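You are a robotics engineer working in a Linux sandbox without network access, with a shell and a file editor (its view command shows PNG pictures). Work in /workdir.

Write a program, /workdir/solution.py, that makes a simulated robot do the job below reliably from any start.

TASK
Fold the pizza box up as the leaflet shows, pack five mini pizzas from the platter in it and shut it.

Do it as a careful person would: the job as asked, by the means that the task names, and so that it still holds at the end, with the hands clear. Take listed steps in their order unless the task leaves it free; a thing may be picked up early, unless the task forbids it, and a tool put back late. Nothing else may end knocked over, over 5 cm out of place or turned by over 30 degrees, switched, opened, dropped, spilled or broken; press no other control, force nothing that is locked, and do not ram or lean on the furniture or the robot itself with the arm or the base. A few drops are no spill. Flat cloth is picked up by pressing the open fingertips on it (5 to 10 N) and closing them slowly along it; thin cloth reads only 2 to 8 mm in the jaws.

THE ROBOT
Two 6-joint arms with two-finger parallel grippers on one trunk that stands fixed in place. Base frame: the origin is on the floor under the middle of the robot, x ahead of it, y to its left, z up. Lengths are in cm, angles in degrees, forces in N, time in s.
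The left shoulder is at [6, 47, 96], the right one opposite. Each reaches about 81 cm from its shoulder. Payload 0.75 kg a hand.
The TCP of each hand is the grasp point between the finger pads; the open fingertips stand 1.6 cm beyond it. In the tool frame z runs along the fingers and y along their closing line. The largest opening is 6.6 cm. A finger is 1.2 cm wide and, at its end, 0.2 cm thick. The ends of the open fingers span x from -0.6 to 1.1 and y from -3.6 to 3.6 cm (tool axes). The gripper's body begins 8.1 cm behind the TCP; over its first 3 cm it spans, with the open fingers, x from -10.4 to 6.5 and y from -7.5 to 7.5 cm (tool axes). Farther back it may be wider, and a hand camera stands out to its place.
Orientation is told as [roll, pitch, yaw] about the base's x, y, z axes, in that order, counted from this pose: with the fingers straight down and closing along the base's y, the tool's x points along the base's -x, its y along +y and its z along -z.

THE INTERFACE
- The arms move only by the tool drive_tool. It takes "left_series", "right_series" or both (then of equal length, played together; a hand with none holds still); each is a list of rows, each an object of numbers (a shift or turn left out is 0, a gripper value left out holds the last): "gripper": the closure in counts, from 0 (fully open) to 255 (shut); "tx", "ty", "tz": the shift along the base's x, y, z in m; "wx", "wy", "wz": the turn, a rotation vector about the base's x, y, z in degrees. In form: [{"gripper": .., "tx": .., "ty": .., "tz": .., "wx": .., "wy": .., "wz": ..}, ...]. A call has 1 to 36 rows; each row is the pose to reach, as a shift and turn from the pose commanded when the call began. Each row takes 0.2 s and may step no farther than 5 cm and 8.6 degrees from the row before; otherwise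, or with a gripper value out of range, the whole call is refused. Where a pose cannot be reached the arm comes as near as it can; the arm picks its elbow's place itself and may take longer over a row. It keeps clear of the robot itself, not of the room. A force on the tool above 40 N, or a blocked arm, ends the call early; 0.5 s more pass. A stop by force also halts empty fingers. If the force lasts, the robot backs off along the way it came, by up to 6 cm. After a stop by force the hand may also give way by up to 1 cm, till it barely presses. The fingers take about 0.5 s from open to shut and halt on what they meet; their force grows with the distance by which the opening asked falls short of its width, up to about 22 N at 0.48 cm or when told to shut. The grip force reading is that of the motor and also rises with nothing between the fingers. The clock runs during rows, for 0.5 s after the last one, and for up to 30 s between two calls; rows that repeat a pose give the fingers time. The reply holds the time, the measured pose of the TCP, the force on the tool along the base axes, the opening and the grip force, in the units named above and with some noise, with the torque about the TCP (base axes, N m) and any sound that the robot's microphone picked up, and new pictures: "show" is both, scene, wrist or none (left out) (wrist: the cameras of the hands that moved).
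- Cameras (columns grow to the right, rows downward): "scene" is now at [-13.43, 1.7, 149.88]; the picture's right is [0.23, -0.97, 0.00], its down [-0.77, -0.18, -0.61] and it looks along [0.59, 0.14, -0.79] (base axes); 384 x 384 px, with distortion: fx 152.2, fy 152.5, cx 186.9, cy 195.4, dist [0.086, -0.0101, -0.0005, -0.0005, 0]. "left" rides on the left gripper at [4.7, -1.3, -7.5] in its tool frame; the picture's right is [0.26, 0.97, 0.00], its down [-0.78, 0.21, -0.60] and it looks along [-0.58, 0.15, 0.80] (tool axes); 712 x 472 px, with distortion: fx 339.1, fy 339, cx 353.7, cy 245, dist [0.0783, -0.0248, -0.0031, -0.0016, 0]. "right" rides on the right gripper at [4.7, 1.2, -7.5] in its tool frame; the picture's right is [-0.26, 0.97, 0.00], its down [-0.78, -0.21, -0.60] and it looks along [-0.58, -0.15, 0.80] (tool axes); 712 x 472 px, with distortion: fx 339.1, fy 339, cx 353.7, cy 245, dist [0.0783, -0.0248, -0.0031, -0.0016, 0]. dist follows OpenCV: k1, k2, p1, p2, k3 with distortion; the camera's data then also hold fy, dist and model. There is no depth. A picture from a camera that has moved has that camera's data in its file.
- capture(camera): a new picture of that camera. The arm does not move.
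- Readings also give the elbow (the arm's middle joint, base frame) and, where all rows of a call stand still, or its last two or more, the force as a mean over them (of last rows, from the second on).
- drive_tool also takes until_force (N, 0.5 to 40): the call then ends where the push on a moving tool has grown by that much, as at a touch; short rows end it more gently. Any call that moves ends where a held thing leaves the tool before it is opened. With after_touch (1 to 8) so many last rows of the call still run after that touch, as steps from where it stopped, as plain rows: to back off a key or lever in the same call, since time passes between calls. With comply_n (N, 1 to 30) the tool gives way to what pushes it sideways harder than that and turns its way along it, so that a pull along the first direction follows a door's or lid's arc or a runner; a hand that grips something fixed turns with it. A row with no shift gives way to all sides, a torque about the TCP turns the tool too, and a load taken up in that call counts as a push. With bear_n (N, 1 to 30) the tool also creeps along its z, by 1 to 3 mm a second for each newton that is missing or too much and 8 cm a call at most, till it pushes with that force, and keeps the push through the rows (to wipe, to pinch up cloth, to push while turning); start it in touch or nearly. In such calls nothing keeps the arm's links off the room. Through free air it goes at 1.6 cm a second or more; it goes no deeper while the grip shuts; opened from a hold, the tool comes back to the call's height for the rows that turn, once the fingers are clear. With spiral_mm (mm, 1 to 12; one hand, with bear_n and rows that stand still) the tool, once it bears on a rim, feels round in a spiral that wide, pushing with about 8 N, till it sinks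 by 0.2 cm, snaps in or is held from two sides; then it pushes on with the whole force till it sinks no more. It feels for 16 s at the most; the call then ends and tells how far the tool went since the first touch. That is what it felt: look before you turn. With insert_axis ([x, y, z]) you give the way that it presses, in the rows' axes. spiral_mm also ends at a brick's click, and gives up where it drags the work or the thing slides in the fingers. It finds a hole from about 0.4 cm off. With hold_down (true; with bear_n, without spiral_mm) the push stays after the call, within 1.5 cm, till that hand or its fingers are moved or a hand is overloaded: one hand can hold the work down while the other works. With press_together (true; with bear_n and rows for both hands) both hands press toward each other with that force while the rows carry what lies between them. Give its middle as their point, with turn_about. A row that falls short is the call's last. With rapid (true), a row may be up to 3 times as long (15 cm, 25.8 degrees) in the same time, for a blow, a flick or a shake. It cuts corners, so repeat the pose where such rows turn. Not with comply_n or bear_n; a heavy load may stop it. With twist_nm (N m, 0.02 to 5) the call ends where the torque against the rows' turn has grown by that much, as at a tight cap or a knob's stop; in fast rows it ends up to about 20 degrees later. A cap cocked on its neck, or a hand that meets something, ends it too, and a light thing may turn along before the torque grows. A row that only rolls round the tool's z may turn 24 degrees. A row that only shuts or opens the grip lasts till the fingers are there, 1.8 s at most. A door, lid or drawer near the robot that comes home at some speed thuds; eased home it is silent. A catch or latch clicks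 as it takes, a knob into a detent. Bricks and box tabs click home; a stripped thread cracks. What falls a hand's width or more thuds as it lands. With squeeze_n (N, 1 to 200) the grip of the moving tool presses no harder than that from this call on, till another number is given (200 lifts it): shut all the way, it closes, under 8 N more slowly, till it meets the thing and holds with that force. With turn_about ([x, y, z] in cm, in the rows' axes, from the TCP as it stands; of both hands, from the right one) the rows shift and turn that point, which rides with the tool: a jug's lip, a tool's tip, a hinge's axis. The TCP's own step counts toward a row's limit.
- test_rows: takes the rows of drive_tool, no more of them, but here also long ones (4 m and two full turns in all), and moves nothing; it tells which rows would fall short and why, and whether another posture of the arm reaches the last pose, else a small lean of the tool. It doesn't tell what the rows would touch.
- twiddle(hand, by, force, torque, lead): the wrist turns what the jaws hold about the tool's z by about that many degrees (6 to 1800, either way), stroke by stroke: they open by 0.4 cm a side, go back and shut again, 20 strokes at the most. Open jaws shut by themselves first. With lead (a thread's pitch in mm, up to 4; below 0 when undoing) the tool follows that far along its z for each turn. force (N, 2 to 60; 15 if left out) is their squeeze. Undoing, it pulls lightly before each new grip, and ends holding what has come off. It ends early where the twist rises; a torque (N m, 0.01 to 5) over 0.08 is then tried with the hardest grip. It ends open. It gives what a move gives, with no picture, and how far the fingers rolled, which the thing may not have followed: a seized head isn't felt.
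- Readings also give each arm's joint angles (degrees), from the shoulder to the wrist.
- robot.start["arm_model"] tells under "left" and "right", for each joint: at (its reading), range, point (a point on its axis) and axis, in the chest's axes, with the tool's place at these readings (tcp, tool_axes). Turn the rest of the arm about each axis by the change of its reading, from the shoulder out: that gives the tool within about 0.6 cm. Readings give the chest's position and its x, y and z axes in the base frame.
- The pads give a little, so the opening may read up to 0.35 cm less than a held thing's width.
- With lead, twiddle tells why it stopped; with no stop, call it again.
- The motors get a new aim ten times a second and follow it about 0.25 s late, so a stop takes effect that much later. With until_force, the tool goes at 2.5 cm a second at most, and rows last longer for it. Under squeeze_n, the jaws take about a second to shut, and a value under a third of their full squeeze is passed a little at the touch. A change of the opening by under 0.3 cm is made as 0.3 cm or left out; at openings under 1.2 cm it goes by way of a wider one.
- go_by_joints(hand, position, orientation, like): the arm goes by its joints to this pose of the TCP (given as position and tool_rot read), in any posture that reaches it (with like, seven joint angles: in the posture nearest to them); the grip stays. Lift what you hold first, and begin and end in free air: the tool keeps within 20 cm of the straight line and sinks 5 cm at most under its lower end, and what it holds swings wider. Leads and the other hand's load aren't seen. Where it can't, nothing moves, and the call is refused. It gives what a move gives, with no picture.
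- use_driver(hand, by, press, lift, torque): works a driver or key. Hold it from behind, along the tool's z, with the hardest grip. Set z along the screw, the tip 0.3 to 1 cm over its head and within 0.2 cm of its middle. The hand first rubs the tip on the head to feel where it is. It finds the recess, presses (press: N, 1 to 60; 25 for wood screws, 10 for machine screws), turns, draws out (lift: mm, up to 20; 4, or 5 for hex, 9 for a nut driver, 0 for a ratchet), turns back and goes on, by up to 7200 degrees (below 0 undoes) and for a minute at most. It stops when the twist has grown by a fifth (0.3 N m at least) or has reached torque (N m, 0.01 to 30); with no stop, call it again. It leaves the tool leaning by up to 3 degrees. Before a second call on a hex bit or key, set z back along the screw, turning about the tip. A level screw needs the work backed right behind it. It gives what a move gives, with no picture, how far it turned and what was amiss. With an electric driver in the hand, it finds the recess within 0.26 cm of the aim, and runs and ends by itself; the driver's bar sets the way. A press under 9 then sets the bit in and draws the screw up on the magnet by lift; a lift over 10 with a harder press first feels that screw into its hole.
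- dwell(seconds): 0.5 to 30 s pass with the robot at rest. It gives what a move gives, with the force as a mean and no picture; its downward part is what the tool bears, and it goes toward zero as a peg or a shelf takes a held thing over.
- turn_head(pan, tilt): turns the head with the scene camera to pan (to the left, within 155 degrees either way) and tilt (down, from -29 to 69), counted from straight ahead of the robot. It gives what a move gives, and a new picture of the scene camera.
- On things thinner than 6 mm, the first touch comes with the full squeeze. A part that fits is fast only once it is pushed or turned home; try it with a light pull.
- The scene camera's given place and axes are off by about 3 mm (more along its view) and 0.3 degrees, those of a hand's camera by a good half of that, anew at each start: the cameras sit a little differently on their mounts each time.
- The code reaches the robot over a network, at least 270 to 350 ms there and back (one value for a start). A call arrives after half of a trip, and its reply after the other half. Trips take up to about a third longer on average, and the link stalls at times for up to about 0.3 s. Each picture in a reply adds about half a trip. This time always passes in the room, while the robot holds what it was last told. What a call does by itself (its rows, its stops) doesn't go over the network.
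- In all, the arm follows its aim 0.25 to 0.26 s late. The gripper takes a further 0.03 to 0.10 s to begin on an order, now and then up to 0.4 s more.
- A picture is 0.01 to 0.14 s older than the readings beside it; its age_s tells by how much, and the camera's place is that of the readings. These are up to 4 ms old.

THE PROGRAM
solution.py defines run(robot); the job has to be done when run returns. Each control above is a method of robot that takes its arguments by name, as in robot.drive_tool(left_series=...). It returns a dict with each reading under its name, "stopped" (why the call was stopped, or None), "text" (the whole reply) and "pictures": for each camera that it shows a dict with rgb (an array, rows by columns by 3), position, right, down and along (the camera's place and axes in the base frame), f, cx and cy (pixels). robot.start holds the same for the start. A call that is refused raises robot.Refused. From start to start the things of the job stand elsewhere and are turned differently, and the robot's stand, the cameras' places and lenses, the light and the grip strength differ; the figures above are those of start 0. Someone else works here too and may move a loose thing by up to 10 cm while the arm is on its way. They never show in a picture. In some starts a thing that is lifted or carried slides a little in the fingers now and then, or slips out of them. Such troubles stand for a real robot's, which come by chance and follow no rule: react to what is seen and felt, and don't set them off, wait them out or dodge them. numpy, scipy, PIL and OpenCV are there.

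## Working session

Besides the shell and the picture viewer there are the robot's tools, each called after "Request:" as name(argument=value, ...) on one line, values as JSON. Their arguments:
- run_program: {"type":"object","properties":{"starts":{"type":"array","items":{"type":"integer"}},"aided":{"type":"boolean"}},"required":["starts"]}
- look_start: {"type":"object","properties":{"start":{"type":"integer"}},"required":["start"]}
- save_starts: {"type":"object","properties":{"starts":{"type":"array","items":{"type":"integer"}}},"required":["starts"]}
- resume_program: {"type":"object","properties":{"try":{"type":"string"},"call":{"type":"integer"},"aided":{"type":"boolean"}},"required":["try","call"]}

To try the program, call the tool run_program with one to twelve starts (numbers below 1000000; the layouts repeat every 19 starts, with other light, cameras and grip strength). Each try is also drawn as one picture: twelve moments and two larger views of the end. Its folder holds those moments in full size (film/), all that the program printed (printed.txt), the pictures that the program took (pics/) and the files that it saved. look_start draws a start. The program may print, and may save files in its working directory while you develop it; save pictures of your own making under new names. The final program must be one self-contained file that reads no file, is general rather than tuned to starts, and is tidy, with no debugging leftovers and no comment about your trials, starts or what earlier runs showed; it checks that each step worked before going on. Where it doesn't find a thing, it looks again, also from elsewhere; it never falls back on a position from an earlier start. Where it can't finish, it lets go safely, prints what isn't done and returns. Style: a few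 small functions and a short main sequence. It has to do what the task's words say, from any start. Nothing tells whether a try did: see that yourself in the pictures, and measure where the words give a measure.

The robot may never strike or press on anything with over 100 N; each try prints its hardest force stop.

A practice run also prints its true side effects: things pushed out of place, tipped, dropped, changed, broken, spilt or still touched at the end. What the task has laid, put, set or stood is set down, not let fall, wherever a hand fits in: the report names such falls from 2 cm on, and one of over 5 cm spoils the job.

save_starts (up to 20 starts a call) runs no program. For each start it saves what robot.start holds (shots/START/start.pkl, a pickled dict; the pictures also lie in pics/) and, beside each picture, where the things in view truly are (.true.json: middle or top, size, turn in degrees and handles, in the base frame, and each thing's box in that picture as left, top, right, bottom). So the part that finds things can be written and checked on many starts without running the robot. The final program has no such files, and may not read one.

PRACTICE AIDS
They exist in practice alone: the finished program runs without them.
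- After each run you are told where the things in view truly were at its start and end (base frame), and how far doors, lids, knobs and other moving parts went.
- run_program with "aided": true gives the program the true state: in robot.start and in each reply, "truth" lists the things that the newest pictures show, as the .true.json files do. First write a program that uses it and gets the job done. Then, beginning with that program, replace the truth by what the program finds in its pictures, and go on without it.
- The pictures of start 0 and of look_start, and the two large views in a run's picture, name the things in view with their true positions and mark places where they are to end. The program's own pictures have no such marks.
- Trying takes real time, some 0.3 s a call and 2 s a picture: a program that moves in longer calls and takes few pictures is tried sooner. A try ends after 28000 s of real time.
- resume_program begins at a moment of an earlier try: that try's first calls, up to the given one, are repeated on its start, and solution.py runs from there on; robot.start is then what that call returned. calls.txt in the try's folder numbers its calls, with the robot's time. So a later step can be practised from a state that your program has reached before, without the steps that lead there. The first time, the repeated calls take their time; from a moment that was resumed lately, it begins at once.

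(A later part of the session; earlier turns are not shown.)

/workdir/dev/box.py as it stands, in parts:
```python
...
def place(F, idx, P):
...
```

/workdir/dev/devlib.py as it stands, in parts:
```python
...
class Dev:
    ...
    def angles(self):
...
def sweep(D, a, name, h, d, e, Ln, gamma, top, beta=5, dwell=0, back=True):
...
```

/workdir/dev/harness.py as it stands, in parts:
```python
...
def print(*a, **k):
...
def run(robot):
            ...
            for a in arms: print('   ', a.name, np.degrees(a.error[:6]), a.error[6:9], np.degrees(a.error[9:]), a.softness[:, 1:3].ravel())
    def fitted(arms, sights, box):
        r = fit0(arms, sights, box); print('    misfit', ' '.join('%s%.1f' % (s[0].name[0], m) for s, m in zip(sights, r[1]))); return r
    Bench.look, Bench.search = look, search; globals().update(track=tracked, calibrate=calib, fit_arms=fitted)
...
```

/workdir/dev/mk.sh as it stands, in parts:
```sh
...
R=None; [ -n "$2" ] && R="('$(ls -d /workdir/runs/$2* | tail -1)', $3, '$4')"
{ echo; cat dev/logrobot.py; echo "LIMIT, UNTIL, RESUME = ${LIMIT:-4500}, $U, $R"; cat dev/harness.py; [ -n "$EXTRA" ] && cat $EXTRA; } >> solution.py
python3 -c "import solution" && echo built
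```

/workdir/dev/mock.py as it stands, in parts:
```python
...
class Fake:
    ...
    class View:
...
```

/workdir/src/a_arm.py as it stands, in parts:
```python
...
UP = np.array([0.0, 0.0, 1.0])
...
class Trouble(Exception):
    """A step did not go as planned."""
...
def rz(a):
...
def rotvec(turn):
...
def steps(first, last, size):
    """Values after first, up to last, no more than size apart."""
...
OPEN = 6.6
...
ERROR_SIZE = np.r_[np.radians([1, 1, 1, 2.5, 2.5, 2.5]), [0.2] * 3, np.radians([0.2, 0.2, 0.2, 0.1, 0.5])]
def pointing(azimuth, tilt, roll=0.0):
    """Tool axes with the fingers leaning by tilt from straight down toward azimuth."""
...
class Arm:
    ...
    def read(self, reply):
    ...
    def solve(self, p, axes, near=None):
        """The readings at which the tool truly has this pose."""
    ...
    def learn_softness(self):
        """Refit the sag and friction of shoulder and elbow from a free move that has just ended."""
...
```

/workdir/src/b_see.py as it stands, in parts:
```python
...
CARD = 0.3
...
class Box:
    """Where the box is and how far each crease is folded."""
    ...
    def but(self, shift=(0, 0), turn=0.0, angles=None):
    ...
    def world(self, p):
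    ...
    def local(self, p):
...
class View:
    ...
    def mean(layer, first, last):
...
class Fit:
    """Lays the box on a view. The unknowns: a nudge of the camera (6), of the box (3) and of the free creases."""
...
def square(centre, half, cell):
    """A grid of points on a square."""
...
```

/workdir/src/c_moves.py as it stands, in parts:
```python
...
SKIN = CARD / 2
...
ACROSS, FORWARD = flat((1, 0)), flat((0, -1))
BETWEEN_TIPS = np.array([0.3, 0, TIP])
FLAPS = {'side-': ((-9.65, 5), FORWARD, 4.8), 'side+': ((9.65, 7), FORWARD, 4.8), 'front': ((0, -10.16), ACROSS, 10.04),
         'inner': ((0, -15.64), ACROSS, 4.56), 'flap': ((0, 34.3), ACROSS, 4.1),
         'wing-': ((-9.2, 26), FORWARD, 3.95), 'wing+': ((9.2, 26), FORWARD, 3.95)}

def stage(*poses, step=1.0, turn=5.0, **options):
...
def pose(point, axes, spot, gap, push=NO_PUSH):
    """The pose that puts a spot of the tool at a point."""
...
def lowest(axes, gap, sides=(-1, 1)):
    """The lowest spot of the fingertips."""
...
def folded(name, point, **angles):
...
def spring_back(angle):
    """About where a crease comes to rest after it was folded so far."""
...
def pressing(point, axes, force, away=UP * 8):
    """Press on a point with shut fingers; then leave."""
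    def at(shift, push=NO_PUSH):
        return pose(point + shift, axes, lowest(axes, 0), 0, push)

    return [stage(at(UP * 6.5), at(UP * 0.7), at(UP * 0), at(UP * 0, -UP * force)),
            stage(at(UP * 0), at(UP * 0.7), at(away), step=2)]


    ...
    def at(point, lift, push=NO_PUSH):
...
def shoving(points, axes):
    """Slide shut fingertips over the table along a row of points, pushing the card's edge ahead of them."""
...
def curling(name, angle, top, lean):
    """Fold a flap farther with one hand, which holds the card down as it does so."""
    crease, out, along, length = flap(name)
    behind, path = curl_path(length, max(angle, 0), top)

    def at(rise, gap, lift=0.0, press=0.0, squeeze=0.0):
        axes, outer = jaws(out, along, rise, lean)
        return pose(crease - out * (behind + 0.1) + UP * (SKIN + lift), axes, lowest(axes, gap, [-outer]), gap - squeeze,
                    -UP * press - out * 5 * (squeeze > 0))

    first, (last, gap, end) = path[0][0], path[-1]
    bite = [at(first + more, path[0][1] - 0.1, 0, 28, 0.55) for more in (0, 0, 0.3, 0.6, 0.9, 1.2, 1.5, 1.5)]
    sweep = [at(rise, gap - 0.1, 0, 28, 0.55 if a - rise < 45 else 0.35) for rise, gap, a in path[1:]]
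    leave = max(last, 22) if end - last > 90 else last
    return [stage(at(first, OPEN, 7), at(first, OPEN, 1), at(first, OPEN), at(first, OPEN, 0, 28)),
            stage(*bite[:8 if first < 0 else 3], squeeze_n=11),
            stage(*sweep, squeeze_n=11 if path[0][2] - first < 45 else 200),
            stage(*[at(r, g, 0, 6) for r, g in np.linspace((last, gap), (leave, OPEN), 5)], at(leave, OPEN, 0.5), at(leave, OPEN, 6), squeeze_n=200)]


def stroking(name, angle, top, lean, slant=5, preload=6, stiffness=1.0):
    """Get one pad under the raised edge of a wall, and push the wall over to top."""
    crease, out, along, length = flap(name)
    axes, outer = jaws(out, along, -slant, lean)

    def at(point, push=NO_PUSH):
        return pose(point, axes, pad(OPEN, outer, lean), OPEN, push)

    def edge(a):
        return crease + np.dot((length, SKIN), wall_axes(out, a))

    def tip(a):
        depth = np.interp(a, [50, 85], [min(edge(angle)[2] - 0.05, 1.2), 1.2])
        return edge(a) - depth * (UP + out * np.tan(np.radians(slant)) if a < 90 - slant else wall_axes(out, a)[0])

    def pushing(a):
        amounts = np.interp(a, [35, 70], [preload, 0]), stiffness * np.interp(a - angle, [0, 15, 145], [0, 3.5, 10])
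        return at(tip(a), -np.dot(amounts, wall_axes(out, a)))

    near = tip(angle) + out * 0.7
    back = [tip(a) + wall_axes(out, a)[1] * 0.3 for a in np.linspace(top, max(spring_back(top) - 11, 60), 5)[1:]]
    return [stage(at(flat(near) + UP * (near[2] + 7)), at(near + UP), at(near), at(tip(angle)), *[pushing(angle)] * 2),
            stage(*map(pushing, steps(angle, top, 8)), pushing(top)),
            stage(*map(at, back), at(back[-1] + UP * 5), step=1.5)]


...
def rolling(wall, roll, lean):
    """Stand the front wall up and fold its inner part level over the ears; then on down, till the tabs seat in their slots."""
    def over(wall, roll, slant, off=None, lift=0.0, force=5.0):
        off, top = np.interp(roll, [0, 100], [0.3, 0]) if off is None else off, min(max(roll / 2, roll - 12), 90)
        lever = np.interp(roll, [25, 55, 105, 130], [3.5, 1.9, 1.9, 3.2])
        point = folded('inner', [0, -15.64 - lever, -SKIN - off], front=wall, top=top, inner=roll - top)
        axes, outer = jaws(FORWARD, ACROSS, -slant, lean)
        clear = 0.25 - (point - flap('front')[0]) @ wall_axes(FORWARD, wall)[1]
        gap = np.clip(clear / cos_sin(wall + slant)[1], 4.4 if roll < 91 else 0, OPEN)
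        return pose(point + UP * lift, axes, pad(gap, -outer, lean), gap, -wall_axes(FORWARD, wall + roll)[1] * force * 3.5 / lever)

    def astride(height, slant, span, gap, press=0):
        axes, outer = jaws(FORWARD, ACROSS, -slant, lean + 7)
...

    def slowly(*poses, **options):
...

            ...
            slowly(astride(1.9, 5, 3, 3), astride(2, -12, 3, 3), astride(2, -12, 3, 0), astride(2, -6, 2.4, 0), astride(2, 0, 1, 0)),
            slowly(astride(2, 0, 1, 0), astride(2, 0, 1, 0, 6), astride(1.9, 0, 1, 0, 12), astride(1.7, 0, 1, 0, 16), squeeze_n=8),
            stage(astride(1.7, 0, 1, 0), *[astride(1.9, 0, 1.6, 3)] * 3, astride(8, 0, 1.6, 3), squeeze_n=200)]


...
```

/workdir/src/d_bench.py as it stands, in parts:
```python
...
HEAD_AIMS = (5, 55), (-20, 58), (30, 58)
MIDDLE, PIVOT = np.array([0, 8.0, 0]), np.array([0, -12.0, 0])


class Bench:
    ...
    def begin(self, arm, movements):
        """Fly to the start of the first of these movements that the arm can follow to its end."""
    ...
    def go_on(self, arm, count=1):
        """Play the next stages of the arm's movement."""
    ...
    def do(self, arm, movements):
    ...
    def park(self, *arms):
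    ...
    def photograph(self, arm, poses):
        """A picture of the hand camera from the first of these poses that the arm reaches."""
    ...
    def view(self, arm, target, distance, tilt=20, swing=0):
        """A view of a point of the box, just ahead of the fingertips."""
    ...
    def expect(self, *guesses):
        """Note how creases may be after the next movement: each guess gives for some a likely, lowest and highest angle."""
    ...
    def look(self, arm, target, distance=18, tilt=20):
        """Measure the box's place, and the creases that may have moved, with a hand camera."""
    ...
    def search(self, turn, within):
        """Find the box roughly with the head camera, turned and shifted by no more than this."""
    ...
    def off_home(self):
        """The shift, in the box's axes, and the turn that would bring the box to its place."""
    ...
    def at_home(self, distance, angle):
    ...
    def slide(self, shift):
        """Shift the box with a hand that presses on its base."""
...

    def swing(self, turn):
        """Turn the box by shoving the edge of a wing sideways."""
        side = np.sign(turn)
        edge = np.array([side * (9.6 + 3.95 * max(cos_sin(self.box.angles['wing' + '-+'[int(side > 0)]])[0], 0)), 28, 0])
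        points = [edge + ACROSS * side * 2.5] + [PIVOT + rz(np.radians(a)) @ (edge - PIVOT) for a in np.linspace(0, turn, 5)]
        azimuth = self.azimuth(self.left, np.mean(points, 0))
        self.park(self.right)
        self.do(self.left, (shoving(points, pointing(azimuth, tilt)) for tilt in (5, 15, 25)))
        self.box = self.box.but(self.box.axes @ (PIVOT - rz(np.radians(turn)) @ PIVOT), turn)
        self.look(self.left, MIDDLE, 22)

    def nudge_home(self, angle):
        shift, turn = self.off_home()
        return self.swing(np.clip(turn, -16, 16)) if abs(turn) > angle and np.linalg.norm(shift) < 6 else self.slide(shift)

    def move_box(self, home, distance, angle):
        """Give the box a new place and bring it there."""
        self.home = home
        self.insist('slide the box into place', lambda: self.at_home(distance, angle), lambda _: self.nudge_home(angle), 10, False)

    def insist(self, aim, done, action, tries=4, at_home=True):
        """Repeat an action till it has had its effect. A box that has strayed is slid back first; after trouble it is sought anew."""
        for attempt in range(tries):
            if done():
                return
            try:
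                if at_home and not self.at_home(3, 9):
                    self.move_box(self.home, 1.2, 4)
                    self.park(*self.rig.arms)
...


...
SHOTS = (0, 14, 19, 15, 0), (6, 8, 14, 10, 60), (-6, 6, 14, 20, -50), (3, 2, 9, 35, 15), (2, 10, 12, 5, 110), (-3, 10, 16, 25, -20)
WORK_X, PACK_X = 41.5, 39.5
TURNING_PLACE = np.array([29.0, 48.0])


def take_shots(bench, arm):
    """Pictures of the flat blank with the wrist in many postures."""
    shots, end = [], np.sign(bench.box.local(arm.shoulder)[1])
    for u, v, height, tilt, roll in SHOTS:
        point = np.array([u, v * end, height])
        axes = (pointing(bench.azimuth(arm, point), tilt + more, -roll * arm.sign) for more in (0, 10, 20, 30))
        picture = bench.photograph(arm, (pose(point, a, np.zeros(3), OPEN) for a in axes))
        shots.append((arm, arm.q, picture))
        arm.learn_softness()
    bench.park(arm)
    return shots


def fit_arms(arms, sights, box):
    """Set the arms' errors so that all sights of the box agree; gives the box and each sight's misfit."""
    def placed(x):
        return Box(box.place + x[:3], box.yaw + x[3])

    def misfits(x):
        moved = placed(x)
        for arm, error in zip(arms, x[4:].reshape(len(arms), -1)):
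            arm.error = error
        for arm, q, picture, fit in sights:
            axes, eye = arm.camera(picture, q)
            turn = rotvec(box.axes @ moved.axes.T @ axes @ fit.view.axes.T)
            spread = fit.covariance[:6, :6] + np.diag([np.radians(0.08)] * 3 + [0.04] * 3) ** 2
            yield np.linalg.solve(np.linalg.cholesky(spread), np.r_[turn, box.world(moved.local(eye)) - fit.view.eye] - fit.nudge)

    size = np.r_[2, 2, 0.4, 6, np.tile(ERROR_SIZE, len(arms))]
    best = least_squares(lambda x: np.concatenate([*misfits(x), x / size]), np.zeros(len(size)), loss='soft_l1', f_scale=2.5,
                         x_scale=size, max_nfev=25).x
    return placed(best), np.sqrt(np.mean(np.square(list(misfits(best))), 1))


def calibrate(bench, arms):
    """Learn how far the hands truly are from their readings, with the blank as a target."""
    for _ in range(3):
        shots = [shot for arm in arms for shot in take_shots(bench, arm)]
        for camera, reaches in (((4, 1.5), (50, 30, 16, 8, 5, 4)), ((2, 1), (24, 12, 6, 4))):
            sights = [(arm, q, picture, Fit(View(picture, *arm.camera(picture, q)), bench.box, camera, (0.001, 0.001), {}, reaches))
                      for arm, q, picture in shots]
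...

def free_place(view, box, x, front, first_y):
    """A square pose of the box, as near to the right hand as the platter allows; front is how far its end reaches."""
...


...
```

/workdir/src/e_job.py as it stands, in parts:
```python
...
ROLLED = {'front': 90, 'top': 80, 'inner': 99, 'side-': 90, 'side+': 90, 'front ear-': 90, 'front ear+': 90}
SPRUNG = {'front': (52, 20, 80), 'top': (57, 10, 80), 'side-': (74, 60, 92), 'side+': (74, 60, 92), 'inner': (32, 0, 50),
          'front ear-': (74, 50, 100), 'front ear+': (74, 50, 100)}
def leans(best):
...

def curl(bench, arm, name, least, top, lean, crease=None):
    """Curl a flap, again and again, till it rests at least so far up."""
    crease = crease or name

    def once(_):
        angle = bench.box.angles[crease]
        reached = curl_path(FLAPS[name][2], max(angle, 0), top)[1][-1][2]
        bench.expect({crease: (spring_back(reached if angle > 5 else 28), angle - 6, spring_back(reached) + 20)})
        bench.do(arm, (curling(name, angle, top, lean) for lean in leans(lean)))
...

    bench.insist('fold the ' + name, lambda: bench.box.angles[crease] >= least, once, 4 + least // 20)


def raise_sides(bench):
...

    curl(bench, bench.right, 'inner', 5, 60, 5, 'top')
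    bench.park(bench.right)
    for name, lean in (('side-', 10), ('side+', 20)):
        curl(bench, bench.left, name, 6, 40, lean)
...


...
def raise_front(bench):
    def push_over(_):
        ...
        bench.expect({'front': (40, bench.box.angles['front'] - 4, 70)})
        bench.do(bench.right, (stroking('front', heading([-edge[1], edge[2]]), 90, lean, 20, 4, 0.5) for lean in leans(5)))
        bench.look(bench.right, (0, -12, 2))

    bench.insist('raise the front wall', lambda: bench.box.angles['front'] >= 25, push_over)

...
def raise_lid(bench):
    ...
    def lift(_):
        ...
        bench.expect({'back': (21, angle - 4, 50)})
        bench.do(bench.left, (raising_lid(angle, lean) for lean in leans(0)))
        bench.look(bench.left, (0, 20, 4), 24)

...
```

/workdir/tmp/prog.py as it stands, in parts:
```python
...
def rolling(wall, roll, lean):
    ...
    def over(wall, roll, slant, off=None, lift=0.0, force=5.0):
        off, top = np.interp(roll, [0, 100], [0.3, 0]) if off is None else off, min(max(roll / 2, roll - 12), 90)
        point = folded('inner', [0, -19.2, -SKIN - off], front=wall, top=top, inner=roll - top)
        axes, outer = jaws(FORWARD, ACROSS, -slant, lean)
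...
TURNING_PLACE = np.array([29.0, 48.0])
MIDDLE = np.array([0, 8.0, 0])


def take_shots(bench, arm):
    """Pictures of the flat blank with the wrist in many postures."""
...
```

View /workdir/tmp/m.png

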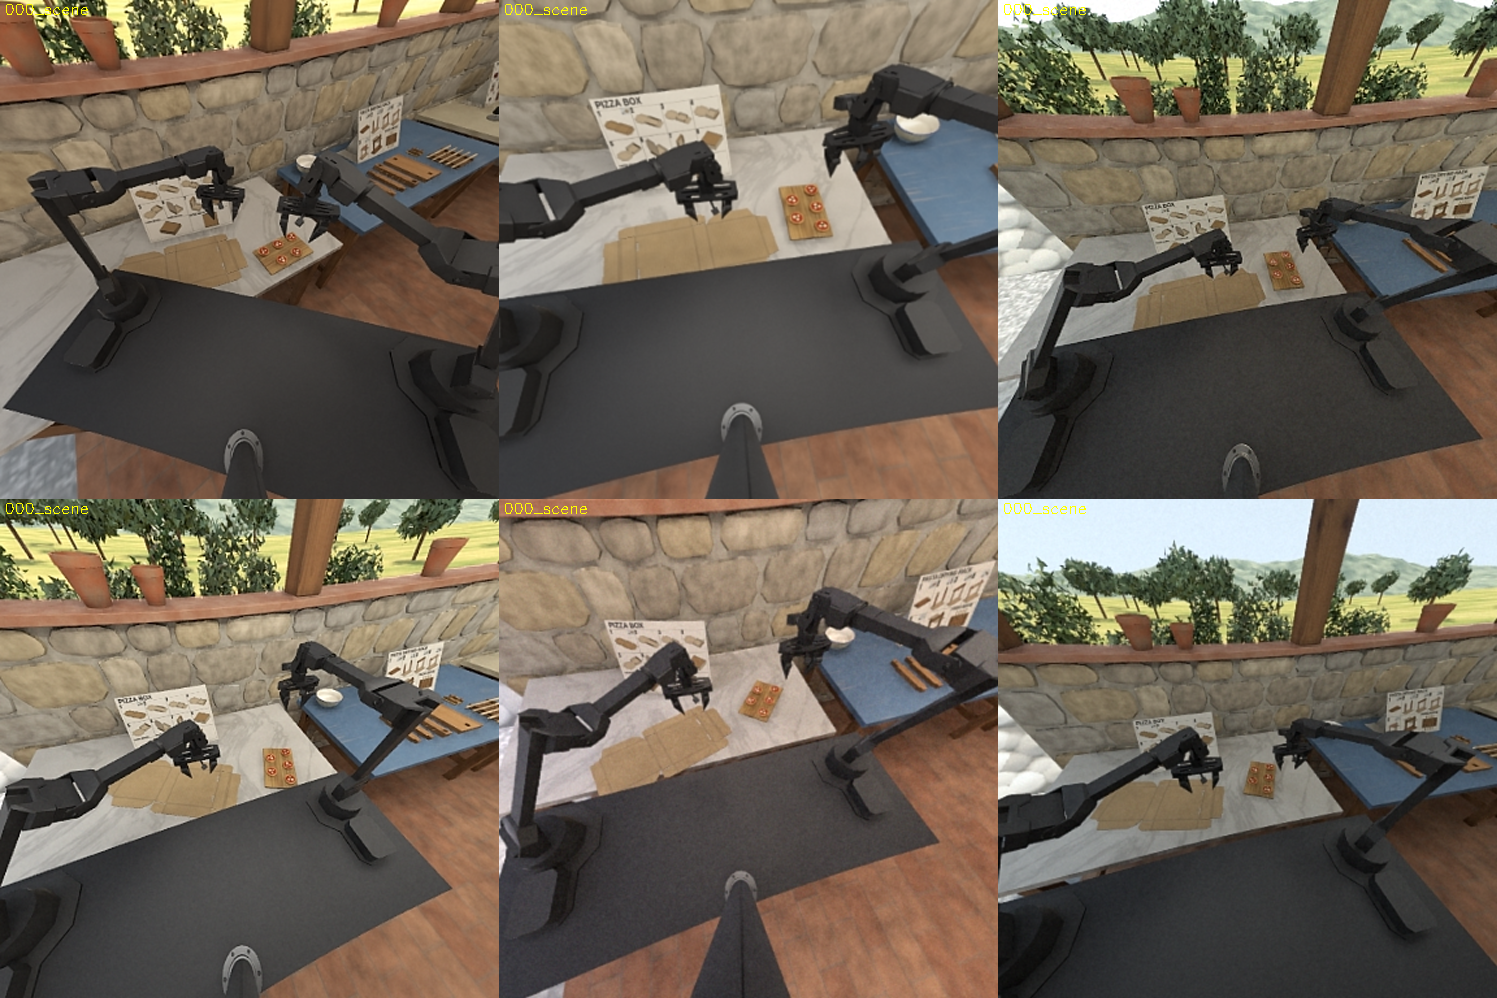

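```bash
cd /workdir; python3 - <<'E'
import re
def sub(f,a,b):
    s=open(f).read(); assert s.count(a)==1,(f,a,s.count(a)); open(f,'w').write(s.replace(a,b))
c,d,e='src/c_moves.py','src/d_bench.py','src/e_job.py'
sub(c,"""FLAPS = {'side-': ((-9.65, 5), FORWARD, 4.8), 'side+': ((9.65, 7), FORWARD, 4.8), 'front': ((0, -10.16), ACROSS, 10.04),
         'inner': ((0, -15.64), ACROSS, 4.56), 'flap': ((0, 34.3), ACROSS, 4.1),
         'wing-': ((-9.2, 26), FORWARD, 3.95), 'wing+': ((9.2, 26), FORWARD, 3.95)}""",
"""FLAPS = {'side-': ((-9.65, 5), FORWARD, 4.8), 'side+': ((9.65, 7), FORWARD, 4.8), 'front': ((0, -10.16), ACROSS, 10.04),
         'wing-': ((-9.2, 26), FORWARD, 3.95), 'wing+': ((9.2, 26), FORWARD, 3.95), 'flap': ((0, 34.3), ACROSS, 4.1)}""")
sub(c,"""    bite = [at(first + more, path[0][1] - 0.1, 0, 28, 0.55) for more in (0, 0, 0.3, 0.6, 0.9, 1.2, 1.5, 1.5)]
""","")
sub(c,"""            stage(*bite[:8 if first < 0 else 3], squeeze_n=11),
            stage(*sweep, squeeze_n=11 if path[0][2] - first < 45 else 200),""",
"""            stage(*sweep[:1] * 3, *sweep, squeeze_n=9 if path[0][2] - first < 45 else 200),""")
sub(c,"for rise, gap, a in path[1:]]","for rise, gap, a in path]")
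sub(c,"""    near = tip(angle) + out * 0.7
""","""    near, down = tip(angle) + out * 0.7, -UP * np.interp(edge(angle)[2], [0.2, 0.6], [5, 0])
    seat = [at(tip(angle), down * share + pushing(angle)[3]) for share in (1, 0.6, 0.3, 0)]
""")
sub(c,"""at(near + UP), at(near), at(tip(angle)), *[pushing(angle)] * 2),
            stage(*map(pushing, steps(angle, top, 8)), pushing(top)),""",
"""at(near + UP), at(near), at(near, down), *seat),
            stage(*map(pushing, (*angle + np.array([0.5, 1, 2, 3.5, 6]), *steps(angle + 6, top, 8), top))),""")
sub(c,"""        lever = np.interp(roll, [25, 55, 105, 130], [3.5, 1.9, 1.9, 3.2])
        point = folded('inner', [0, -15.64 - lever, -SKIN - off],""","""        point = folded('inner', [0, -19.2, -SKIN - off],""")
sub(c," * force * 3.5 / lever)"," * force)")
sub(c,"astride(1.9, 0, 1, 0, 12), astride(1.7, 0, 1, 0, 16), squeeze_n=8),\n            stage(astride(1.7, 0, 1, 0),",
      "astride(1.7, 0, 1, 0, 12), astride(1.2, 0, 1, 0, 16), squeeze_n=8),\n            stage(astride(1.2, 0, 1, 0),")
sub(e,"""def curl(bench, arm, name, least, top, lean, crease=None):
    \"\"\"Curl a flap, again and again, till it rests at least so far up.\"\"\"
    crease = crease or name

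    def once(_):
        angle = bench.box.angles[crease]""","""def curl(bench, arm, name, least, top, lean):
    \"\"\"Curl a flap, again and again, till it rests at least so far up.\"\"\"
    def once(_):
        angle = bench.box.angles[name]""")
sub(e,"bench.expect({crease: (spring_back(reached if","bench.expect({name: (spring_back(reached if")
sub(e,"lambda: bench.box.angles[crease] >= least","lambda: bench.box.angles[name] >= least")
sub(e,"""    curl(bench, bench.right, 'inner', 5, 60, 5, 'top')
    bench.park(bench.right)
    for name, lean in (('side-', 10), ('side+', 20)):""","""    for name, lean in (('side-', 5), ('side+', 0)):""")
sub(e,"bench.look(bench.right, (0, -12, 2))","bench.look(bench.right, (0, -12, 2), 20, 0)")
sub(e,"for lean in leans(5)))\n        bench.look(bench.right, (0, -12, 2)","for lean in leans(0)))\n        bench.look(bench.right, (0, -12, 2)")
sub(e,"lean, 20, 4, 0.5)","lean, 20, 6, 0.5)")
sub(e,"lambda: bench.box.angles['front'] >= 25, push_over)","lambda: bench.box.angles['front'] >= 25, push_over, 6)")
sub(e,"'inner': (32, 0, 50)","'inner': (40, 0, 70)")
# shoving
s=open(d).read()
a=s.index("    def swing(self, turn):"); b=s.index("    def move_box")
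s=s[:a]+'''    def swing(self, turn):
        """Turn the box by shoving one of its ends sideways; gives whether a hand had room for that."""
        for name, edge, pivot in SHOVES:
            side = np.sign(turn * (edge[1] - pivot[1]))
            edge = np.array(edge) * [side, 1, 1]
            points = [edge + ACROSS * side * 1.8] + [pivot + rz(np.radians(a)) @ (edge - pivot) for a in np.linspace(0, turn, 5)]
            places = self.box.world(points)
            if self.box.angles[name] < 10 and NEAREST_X < places[:, 0].min() and places[:, 0].max() < FARTHEST_X:
                arm, other = sorted(self.rig.arms, key=lambda arm: np.linalg.norm(places[0] - arm.shoulder))
                azimuth = self.azimuth(arm, np.mean(points, 0))
                self.park(other)
                self.do(arm, (shoving(points, pointing(azimuth, tilt)) for tilt in (5, 15, 25, 35)))
                self.box = self.box.but(self.box.axes @ (pivot - rz(np.radians(turn)) @ pivot), turn)
                self.look(arm, MIDDLE, 22)
                return True
        return False

    def nudge_home(self, angle):
        shift, turn = self.off_home()
        if abs(turn) <= angle or not self.swing(np.clip(turn, -16, 16)):
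            self.slide(shift)

'''+s[b:]
s=s.replace("MIDDLE, PIVOT = np.array([0, 8.0, 0]), np.array([0, -12.0, 0])\n","""MIDDLE = np.array([0, 8.0, 0])
NEAREST_X, FARTHEST_X = 27, 64
SHOVES = ('flap', (13.15, 28, 0), np.array([0, -12.0, 0])), ('front', (9.25, -18.3, 0), np.array([0, 24.0, 0]))
""")
s=s.replace("self.at_home(3, 9)","self.at_home(3, 12)").replace("self.move_box(self.home, 1.2, 4)","self.move_box(self.home, 1.5, 12)")
s=s.replace("TURNING_PLACE = np.array([29.0, 48.0])\n","")
a=s.index("def take_shots"); b=s.index("def free_place")
s=s[:a]+'''def take_shots(bench, arm):
    """Pictures of the flat blank with the wrist in many postures."""
    shots, end = [], np.sign(bench.box.local(arm.shoulder)[1])
    for u, v, height, tilt, roll in SHOTS:
        point = np.array([u, v * end, height])
        axes = (pointing(bench.azimuth(arm, point), tilt + more, -roll * arm.sign) for more in (0, 10, 20, 30))
        picture = bench.photograph(arm, (pose(point, a, np.zeros(3), OPEN) for a in axes))
        shots.append((arm, arm.q, picture))
        arm.learn_softness()
    bench.park(arm)
    return shots


def touch_blank(bench, arm):
    """The arm's readings with its fingertips on the flat blank."""
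    point = np.array([0, 13 * np.sign(bench.box.local(arm.shoulder)[1]), 0])
    bench.begin(arm, (pressing(point, pointing(bench.azimuth(arm, point), tilt), 8) for tilt in (5, 15, 25, 35)))
    bench.go_on(arm)
    touch = arm, arm.q
    bench.park(arm)
    return touch


def fit_arms(arms, sights, touches, box):
    """Set the arms' errors so that all sights and touches of the box agree; gives the box and each sight's misfit."""
    def placed(x):
        return Box(box.place + x[:3], box.yaw + x[3])

    def misfits(x):
        moved = placed(x)
        for arm, error in zip(arms, x[4:].reshape(len(arms), -1)):
            arm.error = error
        for arm, q, picture, fit in sights:
            axes, eye = arm.camera(picture, q)
            turn = rotvec(box.axes @ moved.axes.T @ axes @ fit.view.axes.T)
            spread = fit.covariance[:6, :6] + np.diag([np.radians(0.08)] * 3 + [0.04] * 3) ** 2
            yield np.linalg.solve(np.linalg.cholesky(spread), np.r_[turn, box.world(moved.local(eye)) - fit.view.eye] - fit.nudge)
        for p, axes in (arm.pose(q) for arm, q in touches):
            yield [(moved.local(p + axes @ lowest(axes, 0))[2] - CARD + SINK) / 0.04]

    size = np.r_[2, 2, 0.4, 6, np.tile(ERROR_SIZE, len(arms))]
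    best = least_squares(lambda x: np.concatenate([*misfits(x), x / size]), np.zeros(len(size)), loss='soft_l1', f_scale=2.5,
                         x_scale=size, max_nfev=25).x
    return placed(best), [np.sqrt(np.mean(np.square(miss))) for miss in misfits(best)]


def calibrate(bench, arms):
    """Learn how far the hands truly are from their readings, with the blank as a target."""
    for _ in range(3):
        shots = [shot for arm in arms for shot in take_shots(bench, arm)]
        for camera, reaches in (((4, 1.5), (50, 30, 16, 8, 5, 4)), ((2, 1), (24, 12, 6, 4))):
            sights = [(arm, q, picture, Fit(View(picture, *arm.camera(picture, q)), bench.box, camera, (0.001, 0.001), {}, reaches))
                      for arm, q, picture in shots]
            sights, target = [sight for sight in sights if sight[3].count >= 30], bench.box
            bench.box, misfit = fit_arms(arms, sights, [], target)
        if all(sum(sight[0] is arm and miss < 2 for sight, miss in zip(sights, misfit)) >= 5 for arm in arms):
            bench.box, _ = fit_arms(arms, sights, [touch_blank(bench, arm) for arm in arms], target)
            return
        bench.search(45, 16)
    raise Trouble('could not get a steady sight of the blank')


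'''+s[b:]
s=s.replace("WORK_X, PACK_X = 41.5, 39.5\n","WORK_X, PACK_X = 41.5, 39.5\nSINK = 0.04\n")
open(d,'w').write(s)
h=open('dev/harness.py').read()
h=h.replace("""    def fitted(arms, sights, box):
        r = fit0(arms, sights, box); print('    misfit', ' '.join('%s%.1f' % (s[0].name[0], m) for s, m in zip(sights, r[1]))); return r""",
"""    def fitted(arms, sights, touches, box):
        before = [round(float((p + R @ lowest(R, 0))[2] - last['bench'].box.place[2] - CARD), 2) for p, R in (a.pose(q) for a, q in touches)]
        r = fit0(arms, sights, touches, box); print('    misfit', ' '.join('%s%.1f' % (s[0].name[0], m) for s, m in zip(sights + touches, r[1])), before); return r""")
open('dev/harness.py','w').write(h)
E
sed -n '/^def curling/,/^def tucking_ear/p' src/c_moves.py; python3 dev/mock.py 12 2 13 9 16 6 3 18 2>&1 | cut -c1-190
```

```text
def curling(name, angle, top, lean):
    """Fold a flap farther with one hand, which holds the card down as it does so."""
    crease, out, along, length = flap(name)
    behind, path = curl_path(length, max(angle, 0), top)

    def at(rise, gap, lift=0.0, press=0.0, squeeze=0.0):
        axes, outer = jaws(out, along, rise, lean)
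        return pose(crease - out * (behind + 0.1) + UP * (SKIN + lift), axes, lowest(axes, gap, [-outer]), gap - squeeze,
                    -UP * press - out * 5 * (squeeze > 0))

    first, (last, gap, end) = path[0][0], path[-1]
    sweep = [at(rise, gap - 0.1, 0, 28, 0.55 if a - rise < 45 else 0.35) for rise, gap, a in path]
    leave = max(last, 22) if end - last > 90 else last
    return [stage(at(first, OPEN, 7), at(first, OPEN, 1), at(first, OPEN), at(first, OPEN, 0, 28)),
            stage(*sweep[:1] * 3, *sweep, squeeze_n=9 if path[0][2] - first < 45 else 200),
            stage(*[at(r, g, 0, 6) for r, g in np.linspace((last, gap), (leave, OPEN), 5)], at(leave, OPEN, 0.5), at(leave, OPEN, 6), squeeze_n=200)]


def stroking(name, angle, top, lean, slant=5, preload=6, stiffness=1.0):
    """Get one pad under the raised edge of a wall, and push the wall over to top."""
    crease, out, along, length = flap(name)
    axes, outer = jaws(out, along, -slant, lean)

    def at(point, push=NO_PUSH):
        return pose(point, axes, pad(OPEN, outer, lean), OPEN, push)

    def edge(a):
        return crease + np.dot((length, SKIN), wall_axes(out, a))

    def tip(a):
        depth = np.interp(a, [50, 85], [min(edge(angle)[2] - 0.05, 1.2), 1.2])
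        return edge(a) - depth * (UP + out * np.tan(np.radians(slant)) if a < 90 - slant else wall_axes(out, a)[0])

    def pushing(a):
        amounts = np.interp(a, [35, 70], [preload, 0]), stiffness * np.interp(a - angle, [0, 15, 145], [0, 3.5, 10])
        return at(tip(a), -np.dot(amounts, wall_axes(out, a)))

    near, down = tip(angle) + out * 0.7, -UP * np.interp(edge(angle)[2], [0.2, 0.6], [5, 0])
    seat = [at(tip(angle), down * share + pushing(angle)[3]) for share in (1, 0.6, 0.3, 0)]
    back = [tip(a) + wall_axes(out, a)[1] * 0.3 for a in np.linspace(top, max(spring_back(top) - 11, 60), 5)[1:]]
    return [stage(at(flat(near) + UP * (near[2] + 7)), at(near + UP), at(near), at(near, down), *seat),
            stage(*map(pushing, (*angle + np.array([0.5, 1, 2, 3.5, 6]), *steps(angle + 6, top, 8), top))),
            stage(*map(at, back), at(back[-1] + UP * 5), step=1.5)]


def tucking_ear(side, end, wall, angle, top, lean):
start 12
        (choice 2) one_more/pack_one
        (choice 2) one_more/pack_one
  right fly shut/once                rows  13 hands   8.3 box  -0.3 lid/0          low 11.8 deck 17.1 q5   31..  35 q3>100 BOX 
12 done calls 275 clock 793 pics 46 
start 2
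        (choice 2) one_more/pack_one
        (choice 2) one_more/pack_one
  right fly shut/once                rows  13 hands   8.3 box  -0.3 lid/0          low 11.8 deck 17.3 q5   32..  36 q3> 99 BOX 
2 done calls 285 clock 826 pics 48 
start 13
        (choice 3) lay_out/take_shots
        (choice 2) lay_out/take_shots
        (choice 3) nudge_home/swing
        (choice 2) one_more/pack_one
        (choice 2) one_more/pack_one
  right fly shut/once                rows  13 hands   8.3 box  -0.3 lid/0          low 11.8 deck 17.8 q5   33..  39 q3> 98 BOX 
13 done calls 281 clock 815 pics 47 
start 9
        (choice 2) nudge_home/swing
        (choice 2) one_more/pack_one
        (choice 2) one_more/pack_one
  right one_more/pack_one            rows   7 hands  59.0 box  23.0 side-/8        low  9.2 deck  1.2 q5   10..  26 q3>156 DECK 
  right one_more/pack_one            rows   6 hands  60.5 box  23.0 side-/8        low  9.2 deck  1.2 q5   10..  10 q3>158 DECK 
  right fly shut/once                rows  13 hands   8.3 box  -0.3 lid/0          low 11.8 deck 17.3 q5   32..  36 q3> 99 BOX 
9 done calls 285 clock 834 pics 48 
start 16
        (choice 2) one_more/pack_one
        (choice 2) one_more/pack_one
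  right fly shut/once                rows  13 hands   8.3 box  -0.3 lid/0          low 11.8 deck 17.8 q5   33..  39 q3> 98 BOX 
16 done calls 275 clock 795 pics 46 
start 6
        (choice 4) lay_out/take_shots
        (choice 2) lay_out/take_shots
        (choice 2) lay_out/take_shots
        (choice 3) lay_out/take_shots
        (choice 3) nudge_home/swing
        (choice 2) one_more/pack_one
        (choice 2) one_more/pack_one
  right fly shut/once                rows  13 hands   8.3 box  -0.3 lid/0          low 11.8 deck 17.3 q5   32..  36 q3> 99 BOX 
6 done calls 281 clock 814 pics 47 
start 3
        (choice 3) lay_out/take_shots
        (choice 2) lay_out/take_shots
        (choice 3) nudge_home/swing
  left  fly curl/once                rows  16 hands  -4.5 box   6.8 side-/0        low  7.0 deck  7.5 q5   47..  79 q3>103 HANDS 
  left  curl/once                    rows  12 hands   0.3 box   7.8 back ear-/10   low  8.1 deck  4.6 q5   37..  47 q3>103 HANDS 
  left  curl/once                    rows  12 hands   0.3 box   6.0 base/4         low  6.3 deck  4.9 q5   37..  73 q3> 82 HANDS 
  left  curl/once                    rows  14 hands  -0.8 box   6.0 base/4         low  6.3 deck 10.2 q5   72..  79 q3> 82 HANDS 
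  left  fly curl/once                rows  11 hands  -2.7 box   7.6 base/5         low  7.9 deck  9.2 q5   35..  75 q3> 86 HANDS 
  left  fly curl/once                rows  14 hands  -3.6 box   6.7 side+/5        low  7.0 deck 11.3 q5   39..  87 q3> 33 HANDS 
  left  fly curl/once                rows  10 hands   0.7 box   7.7 base/0         low  8.0 deck 23.3 q5   43..  43 q3> 81 HANDS 
        (choice 2) one_more/pack_one
        (choice 2) one_more/pack_one
  right fly shut/once                rows  13 hands   8.3 box  -0.3 lid/0          low 11.8 deck 17.3 q5   32..  36 q3> 99 BOX 
3 done calls 273 clock 785 pics 46 
start 18
        (choice 2) one_more/pack_one
        (choice 2) one_more/pack_one
  right fly shut/once                rows  13 hands   8.3 box  -0.3 lid/0          low 11.8 deck 17.3 q5   32..  36 q3> 99 BOX 
18 done calls 291 clock 843 pics 49 
```

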